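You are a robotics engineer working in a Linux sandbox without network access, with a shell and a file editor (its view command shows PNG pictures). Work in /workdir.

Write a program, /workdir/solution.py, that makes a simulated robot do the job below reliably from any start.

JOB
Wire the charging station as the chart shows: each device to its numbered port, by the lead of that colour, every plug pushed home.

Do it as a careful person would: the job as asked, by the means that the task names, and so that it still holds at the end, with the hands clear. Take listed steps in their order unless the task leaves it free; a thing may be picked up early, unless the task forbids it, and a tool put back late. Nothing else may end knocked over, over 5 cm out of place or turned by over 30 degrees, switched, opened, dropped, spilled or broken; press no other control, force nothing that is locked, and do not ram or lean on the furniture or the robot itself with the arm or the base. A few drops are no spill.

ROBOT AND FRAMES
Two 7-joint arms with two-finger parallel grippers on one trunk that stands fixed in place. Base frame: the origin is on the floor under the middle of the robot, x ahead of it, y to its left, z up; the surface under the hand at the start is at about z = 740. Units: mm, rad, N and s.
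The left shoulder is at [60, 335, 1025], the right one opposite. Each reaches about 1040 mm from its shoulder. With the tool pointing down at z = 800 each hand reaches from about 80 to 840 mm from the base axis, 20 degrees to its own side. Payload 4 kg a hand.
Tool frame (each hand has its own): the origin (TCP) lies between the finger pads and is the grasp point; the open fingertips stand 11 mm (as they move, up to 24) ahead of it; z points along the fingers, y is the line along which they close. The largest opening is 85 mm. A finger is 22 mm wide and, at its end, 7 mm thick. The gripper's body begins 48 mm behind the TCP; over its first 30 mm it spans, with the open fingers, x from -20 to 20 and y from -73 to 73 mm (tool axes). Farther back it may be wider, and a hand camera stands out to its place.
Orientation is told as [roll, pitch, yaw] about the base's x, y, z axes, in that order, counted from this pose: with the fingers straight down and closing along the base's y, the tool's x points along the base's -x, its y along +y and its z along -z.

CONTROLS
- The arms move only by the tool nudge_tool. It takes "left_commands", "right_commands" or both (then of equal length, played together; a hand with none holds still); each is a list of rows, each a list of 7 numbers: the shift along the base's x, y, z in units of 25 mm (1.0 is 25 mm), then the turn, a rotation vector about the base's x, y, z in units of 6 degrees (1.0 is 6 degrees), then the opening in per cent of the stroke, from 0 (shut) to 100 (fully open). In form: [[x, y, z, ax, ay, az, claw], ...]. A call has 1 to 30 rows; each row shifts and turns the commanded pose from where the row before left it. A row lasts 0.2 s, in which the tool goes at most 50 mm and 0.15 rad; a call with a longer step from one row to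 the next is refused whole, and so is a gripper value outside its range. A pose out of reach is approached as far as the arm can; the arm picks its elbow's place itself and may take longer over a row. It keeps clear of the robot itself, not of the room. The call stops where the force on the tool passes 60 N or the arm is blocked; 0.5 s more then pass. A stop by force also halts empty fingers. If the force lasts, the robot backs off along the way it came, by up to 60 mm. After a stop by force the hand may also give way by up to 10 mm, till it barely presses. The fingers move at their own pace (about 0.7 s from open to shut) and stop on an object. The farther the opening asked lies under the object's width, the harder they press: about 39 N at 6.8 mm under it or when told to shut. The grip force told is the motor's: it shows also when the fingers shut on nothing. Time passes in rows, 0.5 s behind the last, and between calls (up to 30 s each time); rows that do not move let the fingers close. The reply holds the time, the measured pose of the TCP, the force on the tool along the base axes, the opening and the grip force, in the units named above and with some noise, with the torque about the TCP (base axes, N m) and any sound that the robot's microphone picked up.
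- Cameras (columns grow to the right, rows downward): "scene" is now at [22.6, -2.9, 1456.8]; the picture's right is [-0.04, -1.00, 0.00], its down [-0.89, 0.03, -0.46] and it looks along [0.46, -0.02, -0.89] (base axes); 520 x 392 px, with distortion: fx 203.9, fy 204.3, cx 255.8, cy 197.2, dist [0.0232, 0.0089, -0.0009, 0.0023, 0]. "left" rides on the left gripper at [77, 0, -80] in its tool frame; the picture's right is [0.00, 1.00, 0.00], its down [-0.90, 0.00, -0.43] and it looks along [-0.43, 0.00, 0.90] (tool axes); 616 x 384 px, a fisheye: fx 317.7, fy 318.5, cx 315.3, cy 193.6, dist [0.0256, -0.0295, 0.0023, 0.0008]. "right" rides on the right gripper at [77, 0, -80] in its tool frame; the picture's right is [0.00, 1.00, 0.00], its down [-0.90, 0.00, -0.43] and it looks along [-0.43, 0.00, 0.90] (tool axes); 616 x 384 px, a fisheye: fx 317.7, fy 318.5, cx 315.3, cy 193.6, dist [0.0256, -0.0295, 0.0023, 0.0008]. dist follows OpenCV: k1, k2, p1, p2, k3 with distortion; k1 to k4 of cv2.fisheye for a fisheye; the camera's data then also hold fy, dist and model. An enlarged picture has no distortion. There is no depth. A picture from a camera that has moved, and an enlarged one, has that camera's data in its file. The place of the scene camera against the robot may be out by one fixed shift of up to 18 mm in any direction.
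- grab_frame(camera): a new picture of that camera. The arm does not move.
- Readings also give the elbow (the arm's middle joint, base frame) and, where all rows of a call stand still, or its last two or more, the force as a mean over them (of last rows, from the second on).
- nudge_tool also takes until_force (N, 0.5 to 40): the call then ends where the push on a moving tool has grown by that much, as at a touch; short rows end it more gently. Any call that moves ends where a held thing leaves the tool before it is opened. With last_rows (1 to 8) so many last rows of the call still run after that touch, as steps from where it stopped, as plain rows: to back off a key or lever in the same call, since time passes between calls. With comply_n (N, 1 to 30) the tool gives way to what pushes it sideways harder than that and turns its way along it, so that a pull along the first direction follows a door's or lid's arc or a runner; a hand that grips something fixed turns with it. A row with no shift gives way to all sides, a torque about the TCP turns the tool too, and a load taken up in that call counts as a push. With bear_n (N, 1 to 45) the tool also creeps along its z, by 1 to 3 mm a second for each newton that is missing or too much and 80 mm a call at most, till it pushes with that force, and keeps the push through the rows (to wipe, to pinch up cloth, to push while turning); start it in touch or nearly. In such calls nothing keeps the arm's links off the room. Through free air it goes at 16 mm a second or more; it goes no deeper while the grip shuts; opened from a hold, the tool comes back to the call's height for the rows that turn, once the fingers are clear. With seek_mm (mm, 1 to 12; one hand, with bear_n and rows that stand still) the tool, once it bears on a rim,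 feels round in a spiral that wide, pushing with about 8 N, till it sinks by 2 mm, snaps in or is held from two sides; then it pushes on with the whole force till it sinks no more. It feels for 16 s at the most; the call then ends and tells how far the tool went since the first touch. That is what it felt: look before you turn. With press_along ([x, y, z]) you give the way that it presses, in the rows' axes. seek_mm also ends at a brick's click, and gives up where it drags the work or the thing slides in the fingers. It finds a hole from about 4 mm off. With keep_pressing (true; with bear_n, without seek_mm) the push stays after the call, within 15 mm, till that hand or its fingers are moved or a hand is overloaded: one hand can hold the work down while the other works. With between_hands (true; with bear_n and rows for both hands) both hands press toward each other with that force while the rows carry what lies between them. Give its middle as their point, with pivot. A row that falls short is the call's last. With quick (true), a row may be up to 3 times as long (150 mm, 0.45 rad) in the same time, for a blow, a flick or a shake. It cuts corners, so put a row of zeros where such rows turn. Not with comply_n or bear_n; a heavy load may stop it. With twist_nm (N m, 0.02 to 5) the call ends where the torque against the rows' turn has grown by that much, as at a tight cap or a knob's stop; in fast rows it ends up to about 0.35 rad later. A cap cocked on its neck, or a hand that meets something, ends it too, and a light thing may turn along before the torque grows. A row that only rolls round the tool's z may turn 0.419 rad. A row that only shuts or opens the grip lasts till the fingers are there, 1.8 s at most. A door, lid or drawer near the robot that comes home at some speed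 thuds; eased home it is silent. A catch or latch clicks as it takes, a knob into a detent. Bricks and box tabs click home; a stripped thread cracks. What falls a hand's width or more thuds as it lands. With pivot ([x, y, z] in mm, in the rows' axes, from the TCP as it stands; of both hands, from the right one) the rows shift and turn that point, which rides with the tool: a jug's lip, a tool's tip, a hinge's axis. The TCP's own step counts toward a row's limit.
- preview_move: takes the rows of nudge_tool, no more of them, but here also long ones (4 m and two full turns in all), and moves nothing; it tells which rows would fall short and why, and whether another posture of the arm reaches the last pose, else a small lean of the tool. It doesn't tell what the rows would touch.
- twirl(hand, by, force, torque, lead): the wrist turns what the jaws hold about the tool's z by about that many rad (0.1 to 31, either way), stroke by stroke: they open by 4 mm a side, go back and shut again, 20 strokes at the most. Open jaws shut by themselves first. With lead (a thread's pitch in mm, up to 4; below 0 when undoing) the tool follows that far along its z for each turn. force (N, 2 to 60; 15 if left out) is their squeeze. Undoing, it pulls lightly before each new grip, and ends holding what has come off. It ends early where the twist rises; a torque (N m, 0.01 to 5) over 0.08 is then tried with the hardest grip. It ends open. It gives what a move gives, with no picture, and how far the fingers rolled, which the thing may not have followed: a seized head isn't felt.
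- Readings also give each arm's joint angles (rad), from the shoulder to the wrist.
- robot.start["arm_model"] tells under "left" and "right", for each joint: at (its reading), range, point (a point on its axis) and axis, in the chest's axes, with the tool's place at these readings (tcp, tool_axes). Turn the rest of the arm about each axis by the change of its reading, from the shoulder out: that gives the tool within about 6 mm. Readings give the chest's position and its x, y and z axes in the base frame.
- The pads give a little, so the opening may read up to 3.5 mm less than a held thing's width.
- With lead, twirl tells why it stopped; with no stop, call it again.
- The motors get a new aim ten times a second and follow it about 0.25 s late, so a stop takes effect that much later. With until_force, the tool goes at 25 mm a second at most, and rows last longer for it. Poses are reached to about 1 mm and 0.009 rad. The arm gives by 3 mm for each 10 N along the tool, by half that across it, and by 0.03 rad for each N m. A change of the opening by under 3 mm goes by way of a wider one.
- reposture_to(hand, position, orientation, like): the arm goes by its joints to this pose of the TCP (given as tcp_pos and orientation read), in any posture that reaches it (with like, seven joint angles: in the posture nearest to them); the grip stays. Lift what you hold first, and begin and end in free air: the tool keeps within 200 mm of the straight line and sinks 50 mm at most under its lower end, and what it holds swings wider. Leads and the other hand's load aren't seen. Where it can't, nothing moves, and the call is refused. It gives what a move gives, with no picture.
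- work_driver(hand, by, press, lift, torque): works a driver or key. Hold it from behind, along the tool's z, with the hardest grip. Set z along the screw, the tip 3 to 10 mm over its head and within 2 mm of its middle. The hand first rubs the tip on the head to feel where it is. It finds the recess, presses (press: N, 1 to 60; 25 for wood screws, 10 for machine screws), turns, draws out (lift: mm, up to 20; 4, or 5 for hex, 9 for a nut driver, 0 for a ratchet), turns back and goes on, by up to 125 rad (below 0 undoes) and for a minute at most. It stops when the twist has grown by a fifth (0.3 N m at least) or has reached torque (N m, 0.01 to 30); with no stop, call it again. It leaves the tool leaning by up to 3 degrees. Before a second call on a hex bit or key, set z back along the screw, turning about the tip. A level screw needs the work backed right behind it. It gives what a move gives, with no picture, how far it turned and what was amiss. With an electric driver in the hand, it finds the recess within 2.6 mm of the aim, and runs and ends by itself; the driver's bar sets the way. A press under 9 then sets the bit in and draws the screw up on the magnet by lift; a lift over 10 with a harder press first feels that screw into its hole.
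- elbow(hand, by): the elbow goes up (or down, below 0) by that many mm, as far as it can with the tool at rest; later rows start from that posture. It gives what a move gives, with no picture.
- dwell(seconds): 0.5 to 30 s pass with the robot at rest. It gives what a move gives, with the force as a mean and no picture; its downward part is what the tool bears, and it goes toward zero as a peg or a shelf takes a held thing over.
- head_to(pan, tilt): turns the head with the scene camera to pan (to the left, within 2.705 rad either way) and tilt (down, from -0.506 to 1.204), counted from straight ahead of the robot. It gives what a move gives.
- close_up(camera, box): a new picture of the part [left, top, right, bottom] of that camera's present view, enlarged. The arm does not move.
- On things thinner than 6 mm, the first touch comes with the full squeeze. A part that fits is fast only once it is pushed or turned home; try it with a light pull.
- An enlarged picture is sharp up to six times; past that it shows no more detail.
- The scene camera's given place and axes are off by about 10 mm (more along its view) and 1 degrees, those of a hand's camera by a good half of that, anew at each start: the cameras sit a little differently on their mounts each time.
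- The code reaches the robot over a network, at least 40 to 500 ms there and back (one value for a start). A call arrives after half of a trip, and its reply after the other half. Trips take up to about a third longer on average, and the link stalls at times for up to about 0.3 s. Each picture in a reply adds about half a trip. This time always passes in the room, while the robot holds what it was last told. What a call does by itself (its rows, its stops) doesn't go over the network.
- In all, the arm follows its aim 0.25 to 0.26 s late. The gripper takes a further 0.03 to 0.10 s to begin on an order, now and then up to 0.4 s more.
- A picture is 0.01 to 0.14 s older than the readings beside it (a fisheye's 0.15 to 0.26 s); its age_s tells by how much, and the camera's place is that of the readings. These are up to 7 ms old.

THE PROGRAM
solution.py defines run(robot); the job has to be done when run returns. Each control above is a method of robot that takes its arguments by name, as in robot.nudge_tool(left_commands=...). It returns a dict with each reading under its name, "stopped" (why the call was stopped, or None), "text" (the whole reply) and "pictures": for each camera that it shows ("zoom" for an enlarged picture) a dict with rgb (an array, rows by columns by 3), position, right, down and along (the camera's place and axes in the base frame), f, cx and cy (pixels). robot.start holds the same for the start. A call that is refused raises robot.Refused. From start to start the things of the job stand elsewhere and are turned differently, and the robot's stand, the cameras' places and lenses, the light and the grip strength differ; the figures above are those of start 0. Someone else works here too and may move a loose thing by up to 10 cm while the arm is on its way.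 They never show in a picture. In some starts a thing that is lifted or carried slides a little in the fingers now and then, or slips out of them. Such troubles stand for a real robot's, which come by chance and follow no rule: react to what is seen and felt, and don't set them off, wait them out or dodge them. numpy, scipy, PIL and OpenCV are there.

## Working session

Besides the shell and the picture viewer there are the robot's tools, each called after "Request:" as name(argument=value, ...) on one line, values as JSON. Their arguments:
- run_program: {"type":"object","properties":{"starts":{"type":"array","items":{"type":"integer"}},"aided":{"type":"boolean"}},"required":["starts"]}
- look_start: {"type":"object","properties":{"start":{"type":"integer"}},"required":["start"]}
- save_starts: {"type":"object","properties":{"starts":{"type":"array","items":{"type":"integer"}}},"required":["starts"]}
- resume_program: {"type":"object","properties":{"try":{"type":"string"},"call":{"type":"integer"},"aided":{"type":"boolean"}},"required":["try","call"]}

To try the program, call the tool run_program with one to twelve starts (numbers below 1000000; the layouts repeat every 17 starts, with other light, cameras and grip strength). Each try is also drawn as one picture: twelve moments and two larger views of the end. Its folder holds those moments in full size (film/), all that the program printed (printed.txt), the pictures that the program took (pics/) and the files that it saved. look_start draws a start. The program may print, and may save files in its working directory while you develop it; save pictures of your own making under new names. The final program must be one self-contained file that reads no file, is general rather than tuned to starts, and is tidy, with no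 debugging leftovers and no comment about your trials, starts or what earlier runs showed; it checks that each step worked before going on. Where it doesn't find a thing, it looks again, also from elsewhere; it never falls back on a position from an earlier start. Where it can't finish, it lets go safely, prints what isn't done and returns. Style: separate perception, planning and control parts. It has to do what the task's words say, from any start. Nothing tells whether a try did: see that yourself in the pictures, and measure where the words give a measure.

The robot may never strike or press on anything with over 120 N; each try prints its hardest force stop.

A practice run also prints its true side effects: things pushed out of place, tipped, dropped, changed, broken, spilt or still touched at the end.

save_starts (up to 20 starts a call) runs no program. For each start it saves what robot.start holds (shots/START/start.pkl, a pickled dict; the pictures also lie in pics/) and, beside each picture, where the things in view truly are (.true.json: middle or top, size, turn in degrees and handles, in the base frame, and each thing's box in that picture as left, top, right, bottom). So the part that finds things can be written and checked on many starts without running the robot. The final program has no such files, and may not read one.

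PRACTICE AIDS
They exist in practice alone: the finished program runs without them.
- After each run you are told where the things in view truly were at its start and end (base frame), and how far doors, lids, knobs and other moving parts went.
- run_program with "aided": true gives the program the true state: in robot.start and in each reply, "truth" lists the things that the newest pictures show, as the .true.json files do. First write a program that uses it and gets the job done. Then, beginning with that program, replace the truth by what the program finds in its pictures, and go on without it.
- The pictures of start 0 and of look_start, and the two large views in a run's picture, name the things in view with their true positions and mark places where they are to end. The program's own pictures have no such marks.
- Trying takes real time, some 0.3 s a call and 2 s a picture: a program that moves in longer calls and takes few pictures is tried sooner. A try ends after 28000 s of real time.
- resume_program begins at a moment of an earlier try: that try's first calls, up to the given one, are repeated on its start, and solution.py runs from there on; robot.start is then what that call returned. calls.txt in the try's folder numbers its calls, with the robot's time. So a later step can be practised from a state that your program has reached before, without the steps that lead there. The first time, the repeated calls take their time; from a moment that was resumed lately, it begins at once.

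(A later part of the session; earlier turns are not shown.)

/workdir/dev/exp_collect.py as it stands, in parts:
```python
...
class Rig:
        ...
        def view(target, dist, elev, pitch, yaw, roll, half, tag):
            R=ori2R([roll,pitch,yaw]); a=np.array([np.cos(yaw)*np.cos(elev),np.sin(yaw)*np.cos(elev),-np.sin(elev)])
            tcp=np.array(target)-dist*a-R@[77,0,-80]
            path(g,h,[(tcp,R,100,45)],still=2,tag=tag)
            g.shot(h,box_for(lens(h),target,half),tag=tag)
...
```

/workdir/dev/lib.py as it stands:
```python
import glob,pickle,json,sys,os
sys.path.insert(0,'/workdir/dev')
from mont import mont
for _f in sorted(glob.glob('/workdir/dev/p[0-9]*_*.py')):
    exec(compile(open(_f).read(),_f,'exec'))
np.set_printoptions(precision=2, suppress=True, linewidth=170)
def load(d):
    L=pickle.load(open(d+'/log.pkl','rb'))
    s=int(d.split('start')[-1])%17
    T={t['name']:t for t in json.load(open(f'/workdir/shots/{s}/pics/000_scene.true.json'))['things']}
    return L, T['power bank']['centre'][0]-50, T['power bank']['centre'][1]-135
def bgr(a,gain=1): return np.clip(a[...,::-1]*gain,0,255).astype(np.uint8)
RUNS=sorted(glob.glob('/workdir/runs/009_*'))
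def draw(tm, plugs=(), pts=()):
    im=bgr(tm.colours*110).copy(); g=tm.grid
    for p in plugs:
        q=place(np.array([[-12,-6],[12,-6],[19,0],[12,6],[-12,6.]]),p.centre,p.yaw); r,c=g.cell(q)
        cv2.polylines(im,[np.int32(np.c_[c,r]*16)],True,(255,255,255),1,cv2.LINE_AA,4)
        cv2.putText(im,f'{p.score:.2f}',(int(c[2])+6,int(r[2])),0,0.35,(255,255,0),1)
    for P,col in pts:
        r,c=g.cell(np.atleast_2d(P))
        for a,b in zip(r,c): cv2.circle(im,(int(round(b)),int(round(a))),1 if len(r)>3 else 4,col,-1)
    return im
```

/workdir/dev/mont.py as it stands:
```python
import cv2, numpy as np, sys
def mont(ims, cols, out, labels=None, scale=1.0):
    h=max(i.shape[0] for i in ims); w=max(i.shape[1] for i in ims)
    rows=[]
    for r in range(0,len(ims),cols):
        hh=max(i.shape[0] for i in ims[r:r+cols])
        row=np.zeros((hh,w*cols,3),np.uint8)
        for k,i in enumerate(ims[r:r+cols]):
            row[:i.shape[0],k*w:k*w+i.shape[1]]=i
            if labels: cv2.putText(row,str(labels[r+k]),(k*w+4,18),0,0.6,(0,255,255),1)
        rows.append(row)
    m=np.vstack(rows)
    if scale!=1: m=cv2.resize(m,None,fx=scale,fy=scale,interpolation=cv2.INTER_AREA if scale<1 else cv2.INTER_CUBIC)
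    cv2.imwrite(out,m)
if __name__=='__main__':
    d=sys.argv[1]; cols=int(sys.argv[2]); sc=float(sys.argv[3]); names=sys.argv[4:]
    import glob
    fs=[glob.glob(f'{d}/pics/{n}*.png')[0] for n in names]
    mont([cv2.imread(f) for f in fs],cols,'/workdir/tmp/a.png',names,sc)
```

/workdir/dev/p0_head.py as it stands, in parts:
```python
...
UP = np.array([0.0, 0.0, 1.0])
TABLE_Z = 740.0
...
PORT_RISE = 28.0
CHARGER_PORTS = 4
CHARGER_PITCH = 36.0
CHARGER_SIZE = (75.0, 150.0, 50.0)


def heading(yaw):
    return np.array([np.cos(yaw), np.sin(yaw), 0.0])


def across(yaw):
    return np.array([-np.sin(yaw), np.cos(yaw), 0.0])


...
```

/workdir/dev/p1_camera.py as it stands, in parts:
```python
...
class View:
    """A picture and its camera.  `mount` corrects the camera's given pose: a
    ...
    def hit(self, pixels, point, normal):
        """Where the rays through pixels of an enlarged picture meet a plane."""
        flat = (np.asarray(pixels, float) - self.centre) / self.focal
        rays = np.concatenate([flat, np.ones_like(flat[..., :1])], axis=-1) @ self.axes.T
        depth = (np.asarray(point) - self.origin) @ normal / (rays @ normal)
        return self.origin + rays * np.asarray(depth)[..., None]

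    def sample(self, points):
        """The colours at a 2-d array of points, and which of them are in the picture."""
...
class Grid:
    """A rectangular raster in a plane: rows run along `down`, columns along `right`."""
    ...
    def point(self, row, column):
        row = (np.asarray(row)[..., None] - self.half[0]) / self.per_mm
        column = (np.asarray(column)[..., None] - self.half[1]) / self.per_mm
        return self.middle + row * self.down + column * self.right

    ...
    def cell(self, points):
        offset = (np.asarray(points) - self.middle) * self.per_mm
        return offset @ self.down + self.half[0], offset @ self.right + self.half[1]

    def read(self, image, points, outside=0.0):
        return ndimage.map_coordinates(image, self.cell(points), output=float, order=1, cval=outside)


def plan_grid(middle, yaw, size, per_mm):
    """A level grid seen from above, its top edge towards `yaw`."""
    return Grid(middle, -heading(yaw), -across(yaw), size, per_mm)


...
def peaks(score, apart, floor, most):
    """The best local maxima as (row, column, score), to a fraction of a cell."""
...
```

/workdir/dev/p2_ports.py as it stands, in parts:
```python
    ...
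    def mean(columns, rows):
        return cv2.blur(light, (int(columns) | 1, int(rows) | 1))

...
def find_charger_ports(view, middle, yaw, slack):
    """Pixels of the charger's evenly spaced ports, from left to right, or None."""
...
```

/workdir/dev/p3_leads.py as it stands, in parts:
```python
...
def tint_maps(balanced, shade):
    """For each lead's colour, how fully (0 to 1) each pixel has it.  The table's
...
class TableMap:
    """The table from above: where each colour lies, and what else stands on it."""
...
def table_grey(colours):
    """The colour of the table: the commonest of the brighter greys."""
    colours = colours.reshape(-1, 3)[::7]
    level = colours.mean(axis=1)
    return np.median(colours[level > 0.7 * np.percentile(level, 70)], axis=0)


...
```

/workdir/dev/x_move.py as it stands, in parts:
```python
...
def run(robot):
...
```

Request:
run_program(starts=[2,14,22,4], aided=true)

```text
start 2: the program crashed; ended at 46 s after 25 calls; force stops 0; side effects: none; picture: runs/011_start2/film.png
truly, at the start (base frame, mm): red lead middle [431.0, 156.0, 742.0]; red plug middle [548.0, 184.0, 744.0], turned -90.0 degrees; red plug middle [547.0, 128.0, 744.0], turned -90.0 degrees; blue lead middle [371.0, -118.0, 742.0]; blue plug middle [489.0, -95.0, 744.0], turned -92.0 degrees; blue plug middle [487.0, -151.0, 744.0], turned -92.0 degrees; yellow lead middle [451.0, 256.0, 742.0]; yellow plug middle [564.0, 295.0, 744.0], turned -84.0 degrees; yellow plug middle [570.0, 240.0, 744.0], turned -84.0 degrees; green lead middle [467.0, -16.0, 742.0]; green plug middle [575.0, 37.0, 744.0], turned -77.0 degrees; green plug middle [587.0, -17.0, 744.0], turned -77.0 degrees; travel speaker middle [683.0, -95.0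, 775.0], turned -90.0 degrees; pocket router middle [689.0, -195.0, 768.0], turned -90.0 degrees; power bank middle [690.0, 175.0, 768.0], turned -90.0 degrees; scrap tray middle [435.0, -430.0, 755.0], turned -90.0 degrees
truly, at the end (base frame, mm): red lead middle [431.0, 156.0, 742.0]; red plug middle [548.0, 184.0, 744.0], turned -90.0 degrees; red plug middle [547.0, 128.0, 744.0], turned -90.0 degrees; blue lead middle [590.0, 300.0, 759.0]; blue plug middle [476.0, 347.0, 744.0], turned -91.0 degrees; blue plug middle [476.0, 249.0, 744.0], turned -87.0 degrees; yellow lead middle [451.0, 256.0, 742.0]; yellow plug middle [564.0, 295.0, 744.0], turned -84.0 degrees; yellow plug middle [570.0, 240.0, 744.0], turned -84.0 degrees; green lead middle [467.0, -16.0, 742.0]; green plug middle [575.0, 37.0, 744.0], turned -77.0 degrees; green plug middle [587.0, -17.0, 744.0], turned -77.0 degrees; cover frame middle [430.0, 460.0, 747.0], turned -92.0 degrees; cover frame middle [560.0, 460.0, 747.0], turned -87.0 degrees; power bank middle [690.0, 175.0, 768.0], turned -90.0 degrees; wide rocker middle [482.0, 568.0, 744.0], turned -93.0 degrees
Traceback (most recent call last):
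  File "solution.py", line 589, in run
    a.go(pose([p[0],p[1],860],yaw),pose([p[0],p[1],778],yaw)); say(a,'low')
    ~~~~^^^^^^^^^^^^^^^^^^^^^^^^^^^^^^^^^^^^^^^^^^^^^^^^^^^^^
  File "solution.py", line 535, in go
    raise Trouble(f"the {self.name} arm did not arrive: {stopped}")
<run_path>.Trouble: the left arm did not arrive: out of reach

start 14: the program crashed; ended at 18 s after 10 calls; force stops 0; side effects: none; picture: runs/011_start14/film.png
truly, at the start (base frame, mm): red lead middle [413.0, -76.0, 742.0]; red plug middle [514.0, -11.0, 744.0], turned -71.0 degrees; red plug middle [532.0, -64.0, 744.0], turned -71.0 degrees; blue lead middle [438.0, -239.0, 743.0]; blue plug middle [553.0, -273.0, 744.0], turned -119.0 degrees; blue plug middle [525.0, -322.0, 744.0], turned -119.0 degrees; yellow lead middle [380.0, 77.0, 742.0]; yellow plug middle [500.0, 83.0, 744.0], turned -101.0 degrees; yellow plug middle [489.0, 28.0, 744.0], turned -101.0 degrees; green lead middle [414.0, -260.0, 744.0]; green plug middle [503.0, -179.0, 745.0], turned -62.0 degrees; green plug middle [528.0, -228.0, 745.0], turned -60.0 degrees; pocket router middle [639.0, -345.0, 768.0], turned -90.0 degrees; travel speaker middle [633.0, -245.0, 775.0], turned -90.0 degrees; power bank middle [640.0, 25.0, 768.0], turned -90.0 degrees; scrap tray middle [385.0, -580.0, 755.0], turned -90.0 degrees
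truly, at the end (base frame, mm): red lead middle [413.0, -76.0, 742.0]; red plug middle [514.0, -11.0, 744.0], turned -71.0 degrees; red plug middle [532.0, -64.0, 744.0], turned -71.0 degrees; blue lead middle [438.0, -239.0, 743.0]; blue plug middle [553.0, -273.0, 744.0], turned -119.0 degrees; blue plug middle [525.0, -322.0, 744.0], turned -119.0 degrees; yellow lead middle [380.0, 77.0, 742.0]; yellow plug middle [500.0, 83.0, 744.0], turned -101.0 degrees; yellow plug middle [489.0, 28.0, 744.0], turned -101.0 degrees; green lead middle [414.0, -260.0, 744.0]; green plug middle [503.0, -179.0, 745.0], turned -62.0 degrees; green plug middle [528.0, -228.0, 745.0], turned -60.0 degrees; switch module middle [346.0, 610.0, 752.0], turned -85.0 degrees; switch module middle [346.0, 663.0, 752.0], turned -90.0 degrees; switch module middle [346.0, 557.0, 752.0], turned -92.0 degrees; switch module middle [346.0, 716.0, 752.0], turned -94.0 degrees
Traceback (most recent call last):
  File "solution.py", line 589, in run
    a.go(pose([p[0],p[1],860],yaw),pose([p[0],p[1],778],yaw)); say(a,'low')
    ~~~~^^^^^^^^^^^^^^^^^^^^^^^^^^^^^^^^^^^^^^^^^^^^^^^^^^^^^
  File "solution.py", line 535, in go
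    raise Trouble(f"the {self.name} arm did not arrive: {stopped}")
<run_path>.Trouble: the right arm did not arrive: out of reach

start 22: the program crashed; ended at 18 s after 10 calls; force stops 0; side effects: none; picture: runs/011_start22/film.png
truly, at the start (base frame, mm): red lead middle [346.0, -40.0, 742.0]; red plug middle [435.0, 40.0, 744.0], turned -62.0 degrees; red plug middle [462.0, -9.0, 744.0], turned -62.0 degrees; blue lead middle [331.0, -278.0, 743.0]; blue plug middle [451.0, -268.0, 744.0], turned -92.0 degrees; blue plug middle [441.0, -319.0, 744.0], turned -100.0 degrees; yellow lead middle [263.0, 97.0, 742.0]; yellow plug middle [380.0, 69.0, 744.0], turned -117.0 degrees; yellow plug middle [354.0, 19.0, 744.0], turned -117.0 degrees; green lead middle [336.0, -205.0, 743.0]; green plug middle [442.0, -144.0, 744.0], turned -74.0 degrees; green plug middle [453.0, -200.0, 744.0], turned -73.0 degrees; loan phone middle [612.0, 175.0, 768.0], turned -90.0 degrees; power bank middle [590.0, 75.0, 768.0], turned -90.0 degrees; travel speaker middle [583.0, -195.0, 775.0], turned -90.0 degrees; pocket router middle [589.0, -295.0, 768.0], turned -90.0 degrees
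truly, at the end (base frame, mm): red lead middle [346.0, -40.0, 742.0]; red plug middle [435.0, 40.0, 744.0], turned -62.0 degrees; red plug middle [462.0, -9.0, 744.0], turned -62.0 degrees; blue lead middle [331.0, -278.0, 743.0]; blue plug middle [451.0, -268.0, 744.0], turned -92.0 degrees; blue plug middle [441.0, -319.0, 744.0], turned -100.0 degrees; yellow lead middle [263.0, 97.0, 742.0]; yellow plug middle [380.0, 69.0, 744.0], turned -117.0 degrees; yellow plug middle [354.0, 19.0, 744.0], turned -117.0 degrees; green lead middle [336.0, -205.0, 743.0]; green plug middle [442.0, -144.0, 744.0], turned -74.0 degrees; green plug middle [453.0, -200.0, 744.0], turned -73.0 degrees; switch module middle [296.0, 607.0, 752.0], turned -92.0 degrees; switch module middle [296.0, 660.0, 752.0], turned -85.0 degrees; switch module middle [296.0, 554.0, 752.0], turned -86.0 degrees; switch module middle [296.0, 713.0, 752.0], turned -90.0 degrees
Traceback (most recent call last):
  File "solution.py", line 589, in run
    a.go(pose([p[0],p[1],860],yaw),pose([p[0],p[1],778],yaw)); say(a,'low')
    ~~~~^^^^^^^^^^^^^^^^^^^^^^^^^^^^^^^^^^^^^^^^^^^^^^^^^^^^^
  File "solution.py", line 535, in go
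    raise Trouble(f"the {self.name} arm did not arrive: {stopped}")
<run_path>.Trouble: the right arm did not arrive: out of reach

start 4: the program ran to its end; ended at 77 s after 41 calls; force stops 0; side effects: none; picture: runs/011_start4/film.png
truly, at the start (base frame, mm): red lead middle [354.0, 105.0, 744.0]; red plug middle [473.0, 70.0, 745.0], turned -120.0 degrees; red plug middle [436.0, 21.0, 744.0], turned -117.0 degrees; blue lead middle [363.0, -182.0, 742.0]; blue plug middle [483.0, -187.0, 744.0], turned -106.0 degrees; blue plug middle [468.0, -240.0, 744.0], turned -106.0 degrees; yellow lead middle [360.0, 102.0, 744.0]; yellow plug middle [454.0, 175.0, 744.0], turned -69.0 degrees; yellow plug middle [481.0, 122.0, 744.0], turned -66.0 degrees; green lead middle [375.0, -27.0, 742.0]; green plug middle [490.0, -61.0, 744.0], turned -120.0 degrees; green plug middle [462.0, -110.0, 744.0], turned -120.0 degrees; pocket router middle [589.0, -245.0, 768.0], turned -90.0 degrees; travel speaker middle [583.0, -145.0, 775.0], turned -90.0 degrees; power bank middle [590.0, 125.0, 768.0], turned -90.0 degrees; loan phone middle [612.0, 225.0, 768.0], turned -90.0 degrees
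truly, at the end (base frame, mm): red lead middle [394.0, 161.0, 742.0]; red plug middle [464.0, 66.0, 744.0], turned -153.0 degrees; red plug middle [446.0, 58.0, 744.0], turned -142.0 degrees; blue lead middle [327.0, 318.0, 747.0]; blue plug middle [443.0, 372.0, 758.0], turned -89.0 degrees; blue plug middle [442.0, 278.0, 744.0], turned -82.0 degrees; yellow lead middle [328.0, -342.0, 742.0]; yellow plug middle [446.0, -319.0, 744.0], turned -101.0 degrees; yellow plug middle [441.0, -388.0, 744.0], turned -91.0 degrees; green lead middle [375.0, -27.0, 742.0]; green plug middle [490.0, -61.0, 744.0], turned -120.0 degrees; green plug middle [462.0, -110.0, 744.0], turned -120.0 degrees; switch module middle [296.0, 604.0, 752.0], turned -86.0 degrees; switch module middle [296.0, 657.0, 752.0], turned -92.0 degrees; switch module middle [296.0, 551.0, 752.0], turned -93.0 degrees; switch module middle [296.0, 710.0, 752.0], turned -85.0 degrees
```

```bash
cd /workdir && for s in 4 2 14 22; do echo == $s; cut -c1-260 runs/011_start$s/log.txt | head -42; done | head -90; cat > dev/t_x.py <<'E'
exec(open('/workdir/dev/lib.py').read())
ims=[]
for d in sys.argv[1:]:
    L=pickle.load(open(d+'/log.pkl','rb'))
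    s=int(d.split('start')[-1])%17
    T={t['name']:t for t in json.load(open(f'/workdir/shots/{s}/pics/000_scene.true.json'))['things']}
    xf,y0=T['power bank']['centre'][0]-50, T['power bank']['centre'][1]-135
    for e in L:
        if 'm' in e:
            tm=TableMap(plan_grid([xf-175,y0,746],0,(430,900),0.8),[View(p,e['m']) for p in e['pics']]); ims.append(draw(tm))
        else: ims.append(bgr(e['pics'][0]['rgb'])[:345])
mont(ims,2,'tmp/a.png')
E
python3 dev/t_x.py runs/011_start4 runs/011_start2
```

```text
== 4
('park0',) 3.0 [298.7  451.1  999.2   -0.    -0.01   0.  ] w24.1 F[ 1.  -0.5 -0.5] J[-1.8   0.49 -1.81  2.03  0.5   1.26  2.95] []
('park',) 4.7 [ 248.7  620.9 1000.1   -0.     0.     0.6] w24.1 F[-0.3 -0.1  0.6] J[-1.98  0.72 -1.67  1.83  0.72  1.45  2.71] []
('park0',) 7.8 [ 301.8 -449.1  998.    -0.     0.    -0. ] w23.8 F[-0.6  0.5  0. ] J[-1.81  0.43 -1.76  2.03  0.46  1.23  3.01] []
('park',) 9.4 [ 252.9  -620.8   999.2     0.01   -0.     -0.6 ] w23.8 F[0.3 0.8 0. ] J[-1.97  0.71 -1.66  1.83  0.71  1.43  2.71] []
len 416 [ 279.89 -156.21  742.  ] -0.21710065785852484
('low',) 16.6 [ 280.5  -156.2   777.3    -0.      0.     -1.79] w23.8 F[ 0.5 -0.3 -0.8] J[-1.92 -0.66 -2.27  2.37 -1.06  0.57  1.87] []
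('touch', "stopped in row 8 (right hand): the force on the tool changed by as much as was asked; the commanded pose now lies on the row's line, as far along as the tool got") 18.9 [ 279.6  -155.6   764.     -0.      0.     -1.79] w23.8 F[-0.3 -0.5  0.6] J[-1.9
('shut',) 21.9 [ 278.7  -155.7   764.3    -0.      0.     -1.79] w3.1 F[ 0.9  0.4 -1.1] J[-1.95 -0.69 -2.31  2.38 -1.14  0.55  1.94] []
0 right hand would fall short: row 5, 6 (row 5: joint 4 at its end (1 is at the shoulder); short by 86.0 mm and 0.0 rad; another posture of the arm reaches the last pose)
0.15 right hand would fall short: row 5, 6 (row 5: joint 4 at its end (1 is at the shoulder); short by 48.0 mm and 0.017 rad; another posture of the arm reaches the last pose)
0.3 every row is in reach
0.45 every row is in reach
('up', None) 25.8 [ 405.9  -185.9  1010.9     0.      0.     -1.79] w3.1 F[-0.1  0.2 -0.8] J[-1.89 -0.43 -1.85  1.73 -0.43  1.31  1.48] []
('over', None) 32.3 [ 461.3   306.5  1010.      0.      0.3    -1.57] w3.1 F[-0.8  0.4  0.2] J[-2.16 -1.11 -2.25  0.2  -1.03  1.67  0.71] []
('laid', None) 37.1 [251.   304.9  770.2    0.     0.3   -1.57] w3.1 F[-0.5 -0.1 -0.5] J[-1.54 -1.09 -2.29  1.33 -1.15  0.93  1.09] []
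('parked',) 44.9 [ 250.9  -621.9  1000.      0.01    0.01   -0.6 ] w24.0 F[-0.4  0.7  0.3] J[-1.98  0.67 -1.6   1.81  0.67  1.4   2.77] []
len 416 [282.91  66.88 742.  ] 0.5451147311478466
('low',) 49.8 [280.1   67.1  777.7    0.    -0.01   2.12] w24.1 F[0.8 0.2 0.1] J[-1.85 -0.66 -2.47  2.17 -0.78  0.57  0.99] []
('touch', "stopped in row 9 (left hand): the force on the tool changed by as much as was asked; the commanded pose now lies on the row's line, as far along as the tool got") 52.2 [282.1   67.6  763.8    0.    -0.     2.12] w24.1 F[-0.7 -0.8  0.1] J[-1.89 -0.69
('shut',) 54.6 [281.9   67.7  765.2    0.    -0.     2.12] w3.1 F[0.4 0.6 0.2] J[-1.89 -0.69 -2.51  2.18 -0.83  0.53  1.04] []
0 left hand would fall short: row 5, 6 (row 5: joint 4 at its end (1 is at the shoulder); short by 103.0 mm and 0.0 rad; another posture of the arm reaches the last pose)
0.15 left hand would fall short: row 5, 6 (row 5: joint 4 at its end (1 is at the shoulder); short by 67.0 mm and 0.017 rad; another posture of the arm reaches the last pose)
0.3 left hand would fall short: row 5 (row 5: joint 4 at its end (1 is at the shoulder); short by 19.0 mm and 0.017 rad; another posture of the arm reaches the last pose)
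0.45 every row is in reach
('up', None) 58.5 [ 394.5   133.4  1011.9     0.      0.      2.11] w3.1 F[-0.1  0.1 -0.8] J[-1.93 -0.36 -2.13  1.69 -0.32  1.27  0.89] []
('over', 'out of reach') 64.2 [ 447.8  -323.8  1009.5    -0.01    0.31    1.56] w3.1 F[-0.7 -0.1 -1.1] J[-2.2  -1.16 -2.58  0.04 -0.73  1.7   0.61] []
('laid', None) 69.1 [ 248.9  -325.3   769.4    -0.      0.3     1.57] w3.1 F[-0.5 -0.4  0.4] J[-1.67 -1.03 -2.6   1.26 -0.83  0.79  0.89] []
('parked',) 76.9 [248.1  620.5  998.5   -0.     0.     0.61] w23.7 F[ 0.6 -0.2  0.5] J[-2.    0.62 -1.57  1.83  0.63  1.36  2.81] []
== 2
('park0',) 4.6 [297.1 449.1 999.5  -0.   -0.    0. ] w23.4 F[ 0.4 -0.3  0.3] J[-1.59  0.82 -2.    2.04  0.73  1.53  2.53] []
('park',) 7.0 [ 250.5  615.2 1002.    -0.    -0.     0.6] w23.4 F[-0.4  0.  -0.1] J[-1.91  0.91 -1.87  1.84  0.86  1.63  2.49] []
('park0',) 11.2 [ 300.  -450.9  997.4    0.    -0.     0. ] w23.6 F[ 0.2  0.1 -0.4] J[-1.77  0.53 -1.81  2.03  0.53  1.28  2.9 ] []
('park',) 12.9 [ 251.8  -621.4   999.1     0.01    0.     -0.6 ] w23.6 F[0.  0.1 0.2] J[-1.97  0.71 -1.65  1.82  0.71  1.44  2.72] []
len 416 [ 285.54 -113.43  742.  ] 6.346575241612313
('low',) 21.1 [ 284.   -117.    780.3    -0.     -0.01   -1.51] w23.6 F[ 0.2  0.  -0.1] J[-1.84 -0.68 -2.29  2.28 -0.95  0.61  1.92] []
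('touch', None) 24.6 [ 285.3  -113.6   749.1    -0.     -0.     -1.51] w23.6 F[-0.2 -0.1 -0.2] J[-1.91 -0.75 -2.39  2.29 -1.11  0.55  2.05] []
('shut',) 26.1 [ 285.4  -113.6   749.2    -0.     -0.     -1.51] w2.0 F[-0.5 -0.8  1.2] J[-1.91 -0.75 -2.39  2.29 -1.11  0.55  2.05] []
0 right hand would fall short: row 4, 5, 6, 7 (row 4: joint 4 at its end (1 is at the shoulder); short by 38.0 mm and 0.0 rad; no clear posture reaches the last pose from here; it does with the tool turned by [0.262, 0.0, 0.0] rad about the base axes)
0.15 right hand would fall short: row 4, 5, 6, 7 (row 4: joint 4 at its end (1 is at the shoulder); short by 11.0 mm and 0.0 rad; another posture of the arm reaches the last pose)
0.3 right hand would fall short: row 5, 6 (row 5: joint 4 at its end (1 is at the shoulder); short by 141.0 mm and 0.087 rad; another posture of the arm reaches the last pose)
0.45 right hand would fall short: row 5, 6 (row 5: joint 4 at its end (1 is at the shoulder); short by 96.0 mm and 0.087 rad; another posture of the arm reaches the last pose)
('up', None) 30.8 [ 415.2  -104.8  1009.7    -0.     -0.     -1.51] w2.0 F[-0.5 -0.1 -0.3] J[-1.87 -0.52 -1.97  1.59 -0.48  1.36  1.59] []
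('over', 'out of reach') 35.1 [ 464.2   295.7  1009.9     0.      0.26   -1.56] w2.0 F[ 0.9  0.  -0.4] J[-2.23 -1.15 -2.29  0.03 -1.01  1.76  0.64] []
('laid', 'out of reach') 36.7 [ 466.6   296.5  1007.8     0.01    0.27   -1.56] w2.0 F[-0.2 -0.6 -1. ] J[-2.23 -1.16 -2.29  0.02 -1.01  1.75  0.64] []
('parked',) 40.4 [ 465.7   295.8  1017.1     0.01    0.28   -1.56] w24.0 F[0.1 0.2 0.1] J[-2.23 -1.15 -2.29  0.03 -1.01  1.76  0.64] []
len 420 [363.59 246.03 742.  ] 6.5387619246945174
== 14
('park0',) 3.8 [300.6 449.9 997.7  -0.    0.   -0. ] w24.4 F[-0.3 -0.6  0.7] J[ 1.21 -0.45  1.25  2.08  0.45  1.24  3.  ] []
('park',) 5.7 [ 249.2  619.3 1000.6   -0.    -0.     0.6] w24.4 F[ 0.4 -0.8 -0.2] J[ 1.07 -0.73  1.38  1.89  0.72  1.45  2.69] []
('park0',) 7.7 [ 300.4 -450.2  997.6    0.    -0.     0. ] w23.7 F[-0.5 -0.6  0. ] J[ 0.81 -0.16  1.16  2.08  0.16  1.13 -2.87] []
('park',) 10.5 [ 249.9 -618.6  998.6   -0.    -0.    -0.6] w23.7 F[-0.5 -0.6  0.7] J[ 0.07  0.3   1.35  1.89 -0.32  1.2  -2.35] []
len 416 [ 366.91 -190.63  742.  ] 5.725901160615864
== 22
('park0',) 3.3 [ 297.3  447.1 1000.5   -0.    -0.    -0. ] w24.6 F[ 1.1 -0.7 -0.5] J[-1.81  0.48 -1.82  2.04  0.49  1.27  2.95] []
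('park',) 5.6 [ 249.4  619.8 1001.2    0.     0.     0.6] w24.6 F[ 0.6 -1.  -0.4] J[-1.98  0.71 -1.67  1.83  0.72  1.44  2.71] []
('park0',) 8.1 [ 299.9 -448.2  999.4    0.    -0.     0. ] w23.9 F[ 0.3 -0.9 -0.2] J[-1.83  0.44 -1.78  2.03  0.45  1.24  3.01] []
('park',) 10.4 [ 250.1 -619.6  999.9    0.    -0.    -0.6] w23.9 F[0.8 0.  0.1] J[-1.98  0.72 -1.67  1.83  0.72  1.44  2.71] []
len 412 [ 246.63 -258.38  742.  ] -0.1876872582120721
```

View /workdir/tmp/a.png

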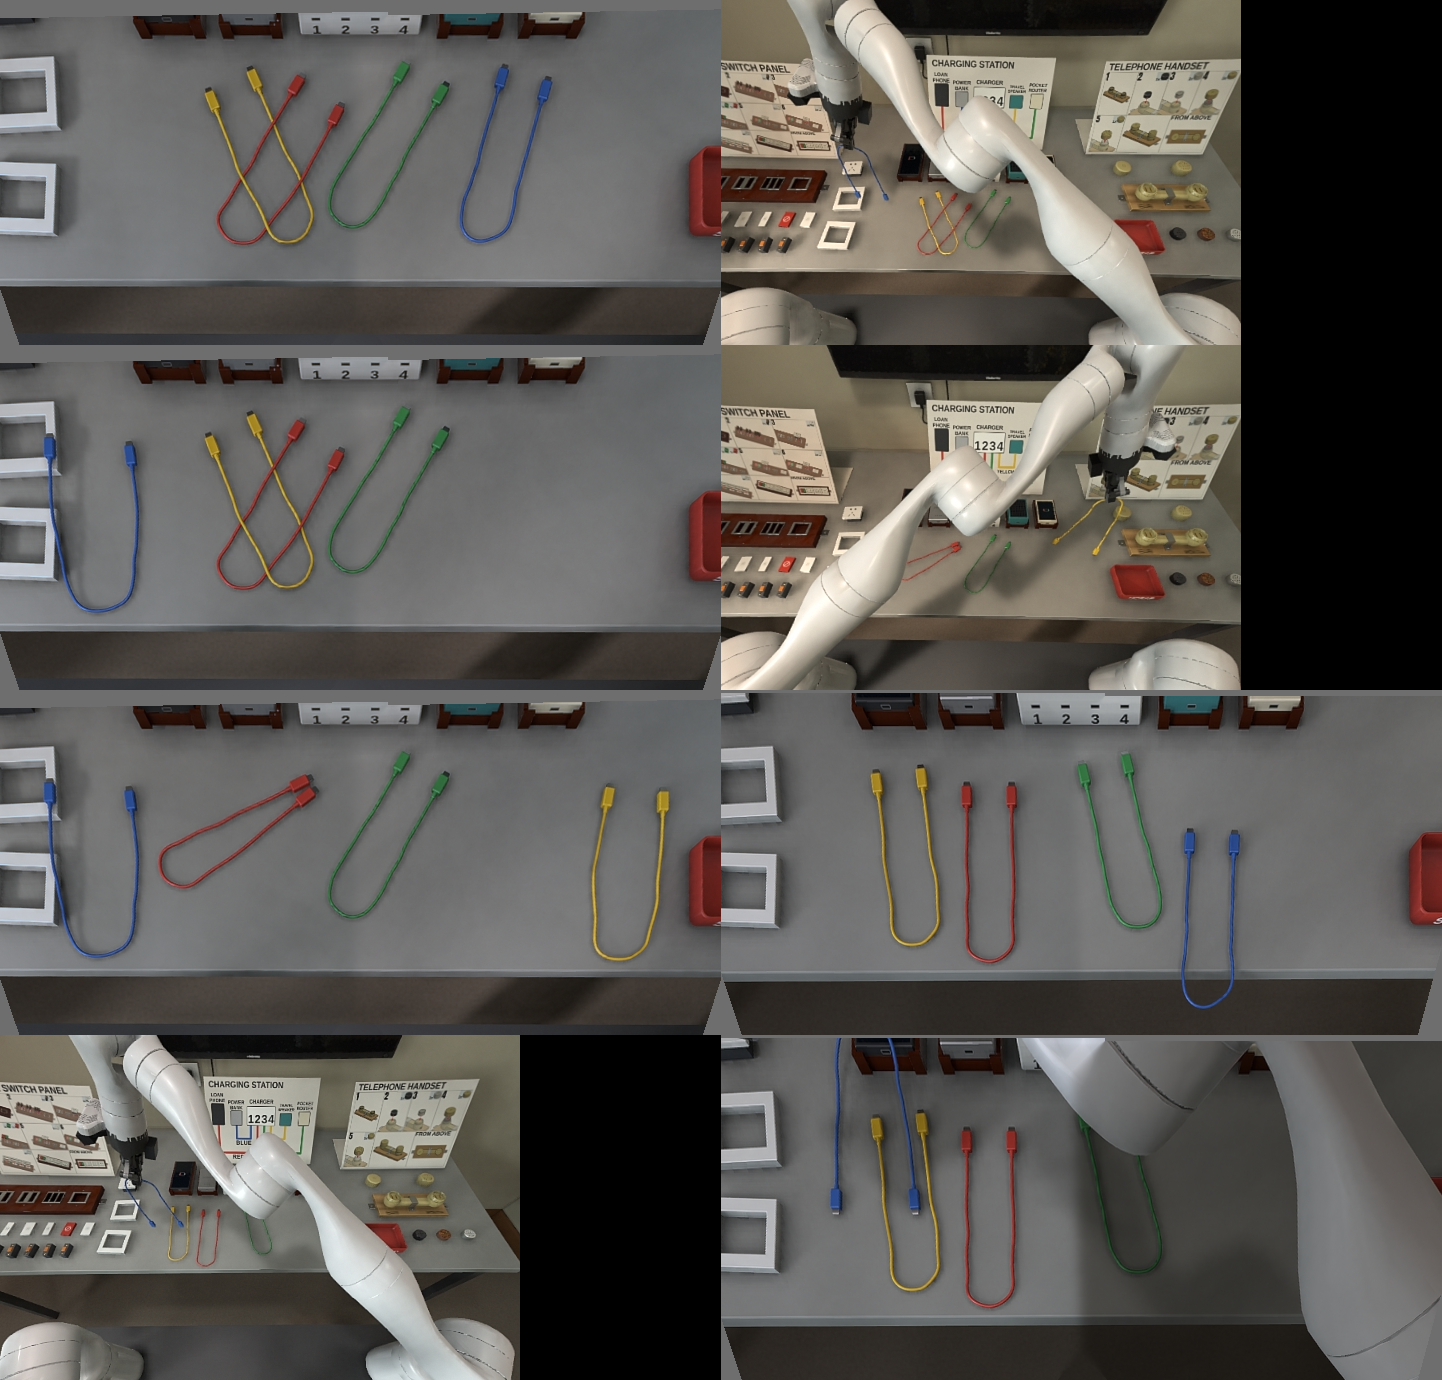

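```bash
cd /workdir && python3 - <<'E'
import pickle,numpy as np
for s in (0,14):
    S=pickle.load(open(f'shots/{s}/start.pkl','rb'))
    m=S['arm_model']
    for h in ('left','right'):
        J=m[h]['joints'] if isinstance(m[h],dict) and 'joints' in m[h] else m[h]
        print(s,h,[(j['at'],j['range']) for j in J])
for s in range(17):
    S=pickle.load(open(f'shots/{s}/start.pkl','rb'))
    print(s,S['left_tcp_pos'],S['left_joint angles'],S['right_tcp_pos'],S['right_joint angles'],S['head pan, tilt'])
print([k for k in S])
E
```

```text
Traceback (most recent call last):
  File "<stdin>", line 7, in <module>
TypeError: string indices must be integers, not 'str'
```

```bash
cd /workdir && python3 - <<'E'
import pickle,numpy as np
S=pickle.load(open(f'shots/0/start.pkl','rb'))
m=S['arm_model']['left']; print({k:(v if k in('at','range','tcp') else '...') for k,v in m.items()}); print(S['arm_model']['right']['range'])
for s in range(17):
    S=pickle.load(open(f'shots/{s}/start.pkl','rb'))
    print(s,np.int32(S['left_tcp_pos']),np.round(S['left_joint angles'],1),np.int32(S['right_tcp_pos']),np.round(S['right_joint angles'],1))
E
```

```text
{'at': [-0.02932, 0.38799, -0.76184, 1.43658, 0.26616, 1.4214, 2.40786], 'range': [[-3.05433, 3.05433], [-2.19911, 2.19911], [-3.05433, 3.05433], [0.03491, 2.53073], [-3.05433, 3.05433], [-2.04204, 2.04204], [-3.05433, 3.05433]], 'point': '...', 'axis': '...', 'slides': '...', 'tcp': [441.5, 127.8, 37.0], 'tool_axes': '...'}
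[[-3.05433, 3.05433], [-2.19911, 2.19911], [-3.05433, 3.05433], [0.03491, 2.53073], [-3.05433, 3.05433], [-2.04204, 2.04204], [-3.05433, 3.05433]]
0 [ 441  127 1061] [-0.   0.4 -0.8  1.4  0.3  1.4  2.4] [ 444 -312 1063] [-0.9  0.6 -1.6  1.6  0.6  1.6  2.4]
1 [ 436  143 1059] [ 0.1  0.3 -0.4  1.5  0.1  1.4  2.6] [ 484 -247 1005] [-0.5  0.6 -1.2  1.6  0.6  1.4  2.4]
2 [ 423  178 1081] [ 0.1  0.2 -0.4  1.5  0.1  1.4  2.7] [ 432 -156 1084] [-0.1  0.3 -0.8  1.4  0.2  1.5  2.5]
3 [ 538   76 1003] [ 0.3  0.6 -0.4  1.2  0.2  1.4  2.5] [ 481 -336 1025] [ 0.8  0.5  1.3  1.6 -0.5  1.4 -2.6]
4 [ 510  186 1034] [-0.1  0.5 -0.7  1.4  0.3  1.4  2.6] [ 490 -235 1005] [-0.4  0.6 -1.1  1.5  0.5  1.3  2.5]
5 [ 523  145 1015] [-0.   0.6 -0.7  1.3  0.4  1.4  2.5] [ 476 -261 1084] [-0.5  0.5 -1.1  1.4  0.4  1.5  2.6]
6 [ 514  176 1024] [-0.2  0.6 -0.8  1.4  0.4  1.4  2.5] [ 498 -215 1050] [-0.3  0.5 -0.9  1.4  0.4  1.4  2.6]
7 [ 437  142 1086] [ 0.1  0.3 -0.5  1.4  0.1  1.5  2.5] [ 477 -259 1002] [-0.6  0.6 -1.2  1.6  0.6  1.4  2.4]
8 [ 512  181 1044] [-0.2  0.5 -0.9  1.3  0.4  1.5  2.5] [ 423 -180 1084] [-0.3  0.3 -1.   1.5  0.3  1.5  2.5]
9 [ 510  187 1041] [-0.2  0.5 -0.9  1.3  0.4  1.4  2.5] [ 479 -256 1071] [-0.6  0.5 -1.2  1.4  0.5  1.5  2.5]
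10 [ 449   96 1101] [ 0.3  0.4 -0.4  1.3  0.1  1.5  2.5] [ 453 -394 1076] [ 0.8  0.4  1.4  1.6 -0.4  1.5 -2.5]
11 [ 424  177 1077] [ 0.   0.2 -0.5  1.5  0.1  1.4  2.6] [ 517 -165 1006] [-0.1  0.6 -0.7  1.4  0.4  1.3  2.5]
12 [ 519  158 1014] [-0.   0.5 -0.7  1.3  0.3  1.4  2.5] [ 434 -149 1087] [-0.1  0.3 -0.7  1.4  0.2  1.5  2.5]
13 [ 542   35 1093] [ 0.4  0.7 -0.4  0.8  0.2  1.7  2.5] [ 448 -306 1066] [-0.8  0.6 -1.5  1.5  0.6  1.6  2.5]
14 [ 374   35 1060] [ 0.7  0.3 -0.1  1.5  0.   1.4  2.4] [ 476 -361 1084] [ 0.7  0.4  1.1  1.5 -0.3  1.5 -2.7]
15 [ 415  196 1097] [-0.2  0.2 -0.7  1.5  0.1  1.5  2.6] [ 518 -161 1022] [-0.1  0.5 -0.7  1.3  0.4  1.4  2.5]
16 [ 509  189 1007] [-0.1  0.5 -0.6  1.4  0.3  1.3  2.6] [ 419 -188 1095] [-0.4  0.3 -1.   1.5  0.3  1.5  2.5]
```

```bash
cd /workdir && cat > dev/p4_chart.py <<'E'

# ----------------------------------------------------------------------------
# Perception: the charger from afar, and the chart
# ----------------------------------------------------------------------------

def charger_candidates(view):
    """Where a white box of the charger's size stands, best first, as (middle of its ports, yaw)."""
    depth, width, height = CHARGER_SIZE
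    found = []
    for yaw in np.arange(-0.45, 0.46, 0.15):
        grid = plan_grid((600.0, 0.0, TABLE_Z + height), yaw, (560, 1000), 0.4)
        colours, inside = view.sample(grid.points())
        light = ndimage.grey_closing(np.log(colours.min(axis=-1) + 8.0), 5).astype(np.float32)

        def block(rows, columns, down=0.0, right=0.0):
            size = (int(columns * grid.per_mm) | 1, int(rows * grid.per_mm) | 1)
            return np.roll(cv2.blur(light, size), (-int(down * grid.per_mm), -int(right * grid.per_mm)), (0, 1))

        top = np.min([block(depth - 15, width / 4, 0, side * width / 3) for side in (-1, 0, 1)], axis=0)
        around = np.max([block(depth - 15, 12, 0, width / 2 + 14), block(depth - 15, 12, 0, -width / 2 - 14),
                         block(12, width - 20, -depth / 2 - 12), block(12, width - 20, depth / 2 + 60)], axis=0)
        for row, column, score in peaks((top - around) * inside, 25, 0.03, 3):
            middle = grid.point(row, column) - depth / 2 * heading(yaw)
            found.append((score, np.array([middle[0], middle[1], TABLE_Z + PORT_RISE]), yaw))
    kept = []
    for _, middle, yaw in sorted(found, key=lambda candidate: -candidate[0]):
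        if all(np.linalg.norm(middle - other) > 50 for other, _ in kept):
            kept.append((middle, yaw))
    return kept


def row_pose(view, pixels):
    """The middle and the yaw of the charger's ports, from one picture."""
    points = view.hit(pixels, (0, 0, TABLE_Z + PORT_RISE), UP)
    leftward = points[0] - points[-1]
    return points.mean(axis=0), float(np.arctan2(-leftward[0], leftward[1]))


@dataclass
class Wire:
    """One line of the chart: the port's number, the device's place from the left and its colour."""
    colour: str
    number: int
    place: int
    shade: np.ndarray


def chart_grid(middle, yaw):
    return Grid(middle + CHART_BEHIND * heading(yaw) + 110 * UP, -UP, -across(yaw), (300, 460), 1.0)


def read_chart(view, middle, yaw):
    """The chart's four U-shaped lines as Wires, or None."""
    colours, inside = view.sample(chart_grid(middle, yaw).points())
    level = colours.mean(axis=-1) * inside
    balanced = colours / np.median(colours[level > np.percentile(level, 70)], axis=0)
    ends = []
    for colour, tint in tint_maps(balanced, 0.3).items():
        tips = u_tips((tint > 0.45) & inside, ndimage.maximum_filter(balanced.min(axis=-1), 13) > 0.7)
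        if tips is None:
            return None
        ends += [(column, row, colour) for row, column in tips]
    ends.sort()
    runs = [ends[k:k + CHARGER_PORTS] for k in range(len(ends) - CHARGER_PORTS + 1)]
    runs = [run for run in runs if len({end[2] for end in run}) == CHARGER_PORTS]
    if not runs:
        return None
    numbered = [end[2] for end in min(runs, key=lambda run: run[-1][0] - run[0][0])]
    at_charger = min(runs, key=lambda run: run[-1][0] - run[0][0])
    wires = []
    for place_, (column, row, colour) in enumerate(end for end in ends if end not in at_charger):
        icon = balanced[max(row - 26, 0):max(row - 10, 1), max(column - 5, 0):column + 6]
        wires.append(Wire(colour, numbered.index(colour) + 1, place_, np.median(icon.reshape(-1, 3), axis=0)))
    return wires


def u_tips(mask, on_paper):
    """The two upper ends, as (row, column), of the largest U drawn in a mask, or None."""
    labels, _ = ndimage.label(mask, np.ones((3, 3)))
    best, best_size = None, 150
    for label, (rows, columns) in enumerate(ndimage.find_objects(labels), 1):
        shape = labels[rows, columns] == label
        height, width = shape.shape
        arms, count = ndimage.label(shape[:int(height * 0.7)], np.ones((3, 3)))
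        hollow = shape.mean() < 0.5 and shape[int(height * 0.7):].any(axis=0).mean() > 0.8
        if count == 2 and hollow and min(height, width) > 20 and shape.sum() > best_size \
                and on_paper[rows, columns][shape].mean() > 0.7:
            cells = [np.argwhere(arms == arm) for arm in (1, 2)]
            best = [(rows.start + int(cell[0, 0]), columns.start + int(cell[:20, 1].mean())) for cell in cells]
            best_size = shape.sum()
    return best


def match_devices(wires, shades):
    """For each wire, which of the real devices (their colours, from left to right) its icon shows."""
    def looks(shade):
        return np.concatenate([[0.35 * np.log(shade.mean() + 0.03)], shade / (shade.mean() + 0.03)])

    icons = np.array([looks(wire.shade) for wire in wires])
    devices = np.array([looks(shade) for shade in shades])
    unlike = np.linalg.norm((icons - icons.mean(axis=0))[:, None] - (devices - devices.mean(axis=0)), axis=-1)
    out_of_order = np.abs(np.array([wire.place for wire in wires])[:, None] - np.arange(len(shades)))
    return linear_sum_assignment(unlike + 0.1 * out_of_order)[1]
E
python3 - <<'E'
s=open('/workdir/dev/p0_head.py').read()
s=s.replace("CHARGER_SIZE = (75.0, 150.0, 50.0)\n","CHARGER_SIZE = (75.0, 150.0, 50.0)\nCHART_BEHIND = 175.0\n")
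open('/workdir/dev/p0_head.py','w').write(s)
s=open('/workdir/dev/p4_chart.py').read()
s=s.replace('''    numbered = [end[2] for end in min(runs, key=lambda run: run[-1][0] - run[0][0])]
    at_charger = min(runs, key=lambda run: run[-1][0] - run[0][0])
''','''    at_charger = min(runs, key=lambda run: run[-1][0] - run[0][0])
    numbered = [colour for _, _, colour in at_charger]
''').replace("place_","rank")
open('/workdir/dev/p4_chart.py','w').write(s)
E
cat > dev/t_chart.py <<'E'
exec(open('/workdir/dev/lib.py').read())
M=pickle.load(open('tmp/mounts.pkl','rb')); SM=pickle.load(open('tmp/smounts.pkl','rb'))
ims=[]
for d in RUNS:
    L,xf,y0=load(d); mid=np.array([xf,y0,768.])
    C=charger_candidates(View(L[1]['pic']))
    px=find_charger_ports(View(L[2]['pic']),*C[0],40)
    r=row_pose(View(L[2]['pic']),px)
    v=View(L[2]['pic'],SM[d]); W=read_chart(v,mid,0)
    ims.append(bgr(v.sample(chart_grid(mid,0).points())[0]))
    sh=[]
    for h,dv in (('left',235),('left',135),('right',-135),('right',-235)):
        if (d,h) not in M: continue
        v=[View(e['pic'],M[d,h][0]) for e in L if e['tag']=='dev' and e['cam']==h][1]
        pts=mid+[0,dv,0]+np.array([[[0,a,b] for a in (-13,-11,-9,9,11,13)] for b in (-2,0,2)])
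        sh.append(np.median(v.sample(pts)[0].reshape(-1,3),axis=0)/table_grey(v.rgb))
    print(d[-7:],len(C),C[0][0]-mid,round(C[0][1],2),r[0]-mid,round(r[1],3),W and [(w.colour[0],w.number,w.place) for w in W], W and len(sh)==4 and match_devices(W,sh))
    if W and len(sh)==4 and d in RUNS[:4]: print('   ',*[w.shade for w in W],'|',*sh)
for s in range(17):
    S=pickle.load(open(f'shots/{s}/start.pkl','rb')); T={t['name']:t for t in json.load(open(f'/workdir/shots/{s}/pics/000_scene.true.json'))['things']}
    mid=np.array(T['power bank']['centre'])-[50,135,0]
    print(s,[np.int32(c[0]-mid)[:2].tolist() for c in charger_candidates(View(S['pictures']['scene']))][:2],end='; ')
mont(ims[:3],3,'tmp/a.png')
E
python3 dev/t_chart.py
```

```text
start11 10 [18.57 -6.3   0.  ] -0.0 [ 5.95 -0.55  0.  ] -0.02 [('r', 2, 0), ('b', 1, 1), ('y', 4, 2), ('g', 3, 3)] [0 1 2 3]
    [0.25 0.26 0.28] [0.76 0.78 0.82] [0.27 0.53 0.57] [0.9  0.89 0.82] | [0.23 0.24 0.25] [0.66 0.69 0.69] [0.31 0.63 0.68] [0.98 0.93 0.86]
start14 8 [17.66 -6.42  0.  ] -0.0 [ 5.4  -3.24  0.  ] 0.01 [('r', 2, 0), ('b', 1, 1), ('y', 4, 2), ('g', 3, 3)] False
start16 9 [26.82  6.25  0.  ] -0.0 [13.01  0.83  0.  ] -0.008 [('r', 2, 0), ('b', 1, 1), ('y', 4, 2), ('g', 3, 3)] [0 1 2 3]
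    [0.26 0.27 0.3 ] [0.75 0.78 0.82] [0.26 0.52 0.55] [0.87 0.86 0.79] | [0.26 0.27 0.3 ] [0.68 0.71 0.73] [0.32 0.66 0.73] [1.01 0.96 0.9 ]
_start2 10 [39.7  16.55  0.  ] -0.0 [29.46 10.34  0.  ] 0.007 [('r', 2, 0), ('b', 1, 1), ('y', 4, 2), ('g', 3, 3)] [0 1 2 3]
    [0.25 0.26 0.28] [0.76 0.78 0.83] [0.28 0.56 0.59] [0.92 0.92 0.85] | [0.32 0.34 0.39] [0.82 0.83 0.88] [0.47 0.92 0.99] [1.49 1.42 1.31]
start22 10 [26.02 -3.76  0.  ] -0.0 [ 9.84 -1.81  0.  ] -0.008 [('r', 2, 0), ('b', 1, 1), ('y', 4, 2), ('g', 3, 3)] [0 1 2 3]
_start3 8 [ 6.18 -1.14  0.  ] -0.0 [-6.3  -6.42  0.  ] 0.004 [('r', 2, 0), ('b', 1, 1), ('y', 4, 2), ('g', 3, 3)] [0 1 2 3]
_start4 12 [30.44  2.62  0.  ] -0.0 [18.52  5.81  0.  ] -0.013 [('r', 2, 0), ('b', 1, 1), ('y', 4, 2), ('g', 3, 3)] [0 1 2 3]
_start6 12 [49.26  6.18  0.  ] -0.0 [33.74 11.06  0.  ] 0.001 None None
0 [[19, -5], [184, 272]]; 1 [[180, 236], [11, -41]]; 2 [[36, 21], [136, 277]]; 3 [[0, -2], [437, 357]]; 4 [[34, 0], [136, -472]]; 5 [[16, 0], [417, -224]]; 6 [[52, 1], [411, -371]]; 7 [[8, -17], [371, -334]]; 8 [[11, -6], [67, -477]]; 9 [[18, 20], [388, -212]]; 10 [[40, 0], [118, 591]]; 11 [[148, 249], [79, -551]]; 12 [[17, 7], [200, -443]]; 13 [[11, 1], [-180, 468]]; 14 [[11, 0], [33, 184]]; 15 [[15, -9], [104, -520]]; 16 [[29, -1], [84, -502]]; 
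```

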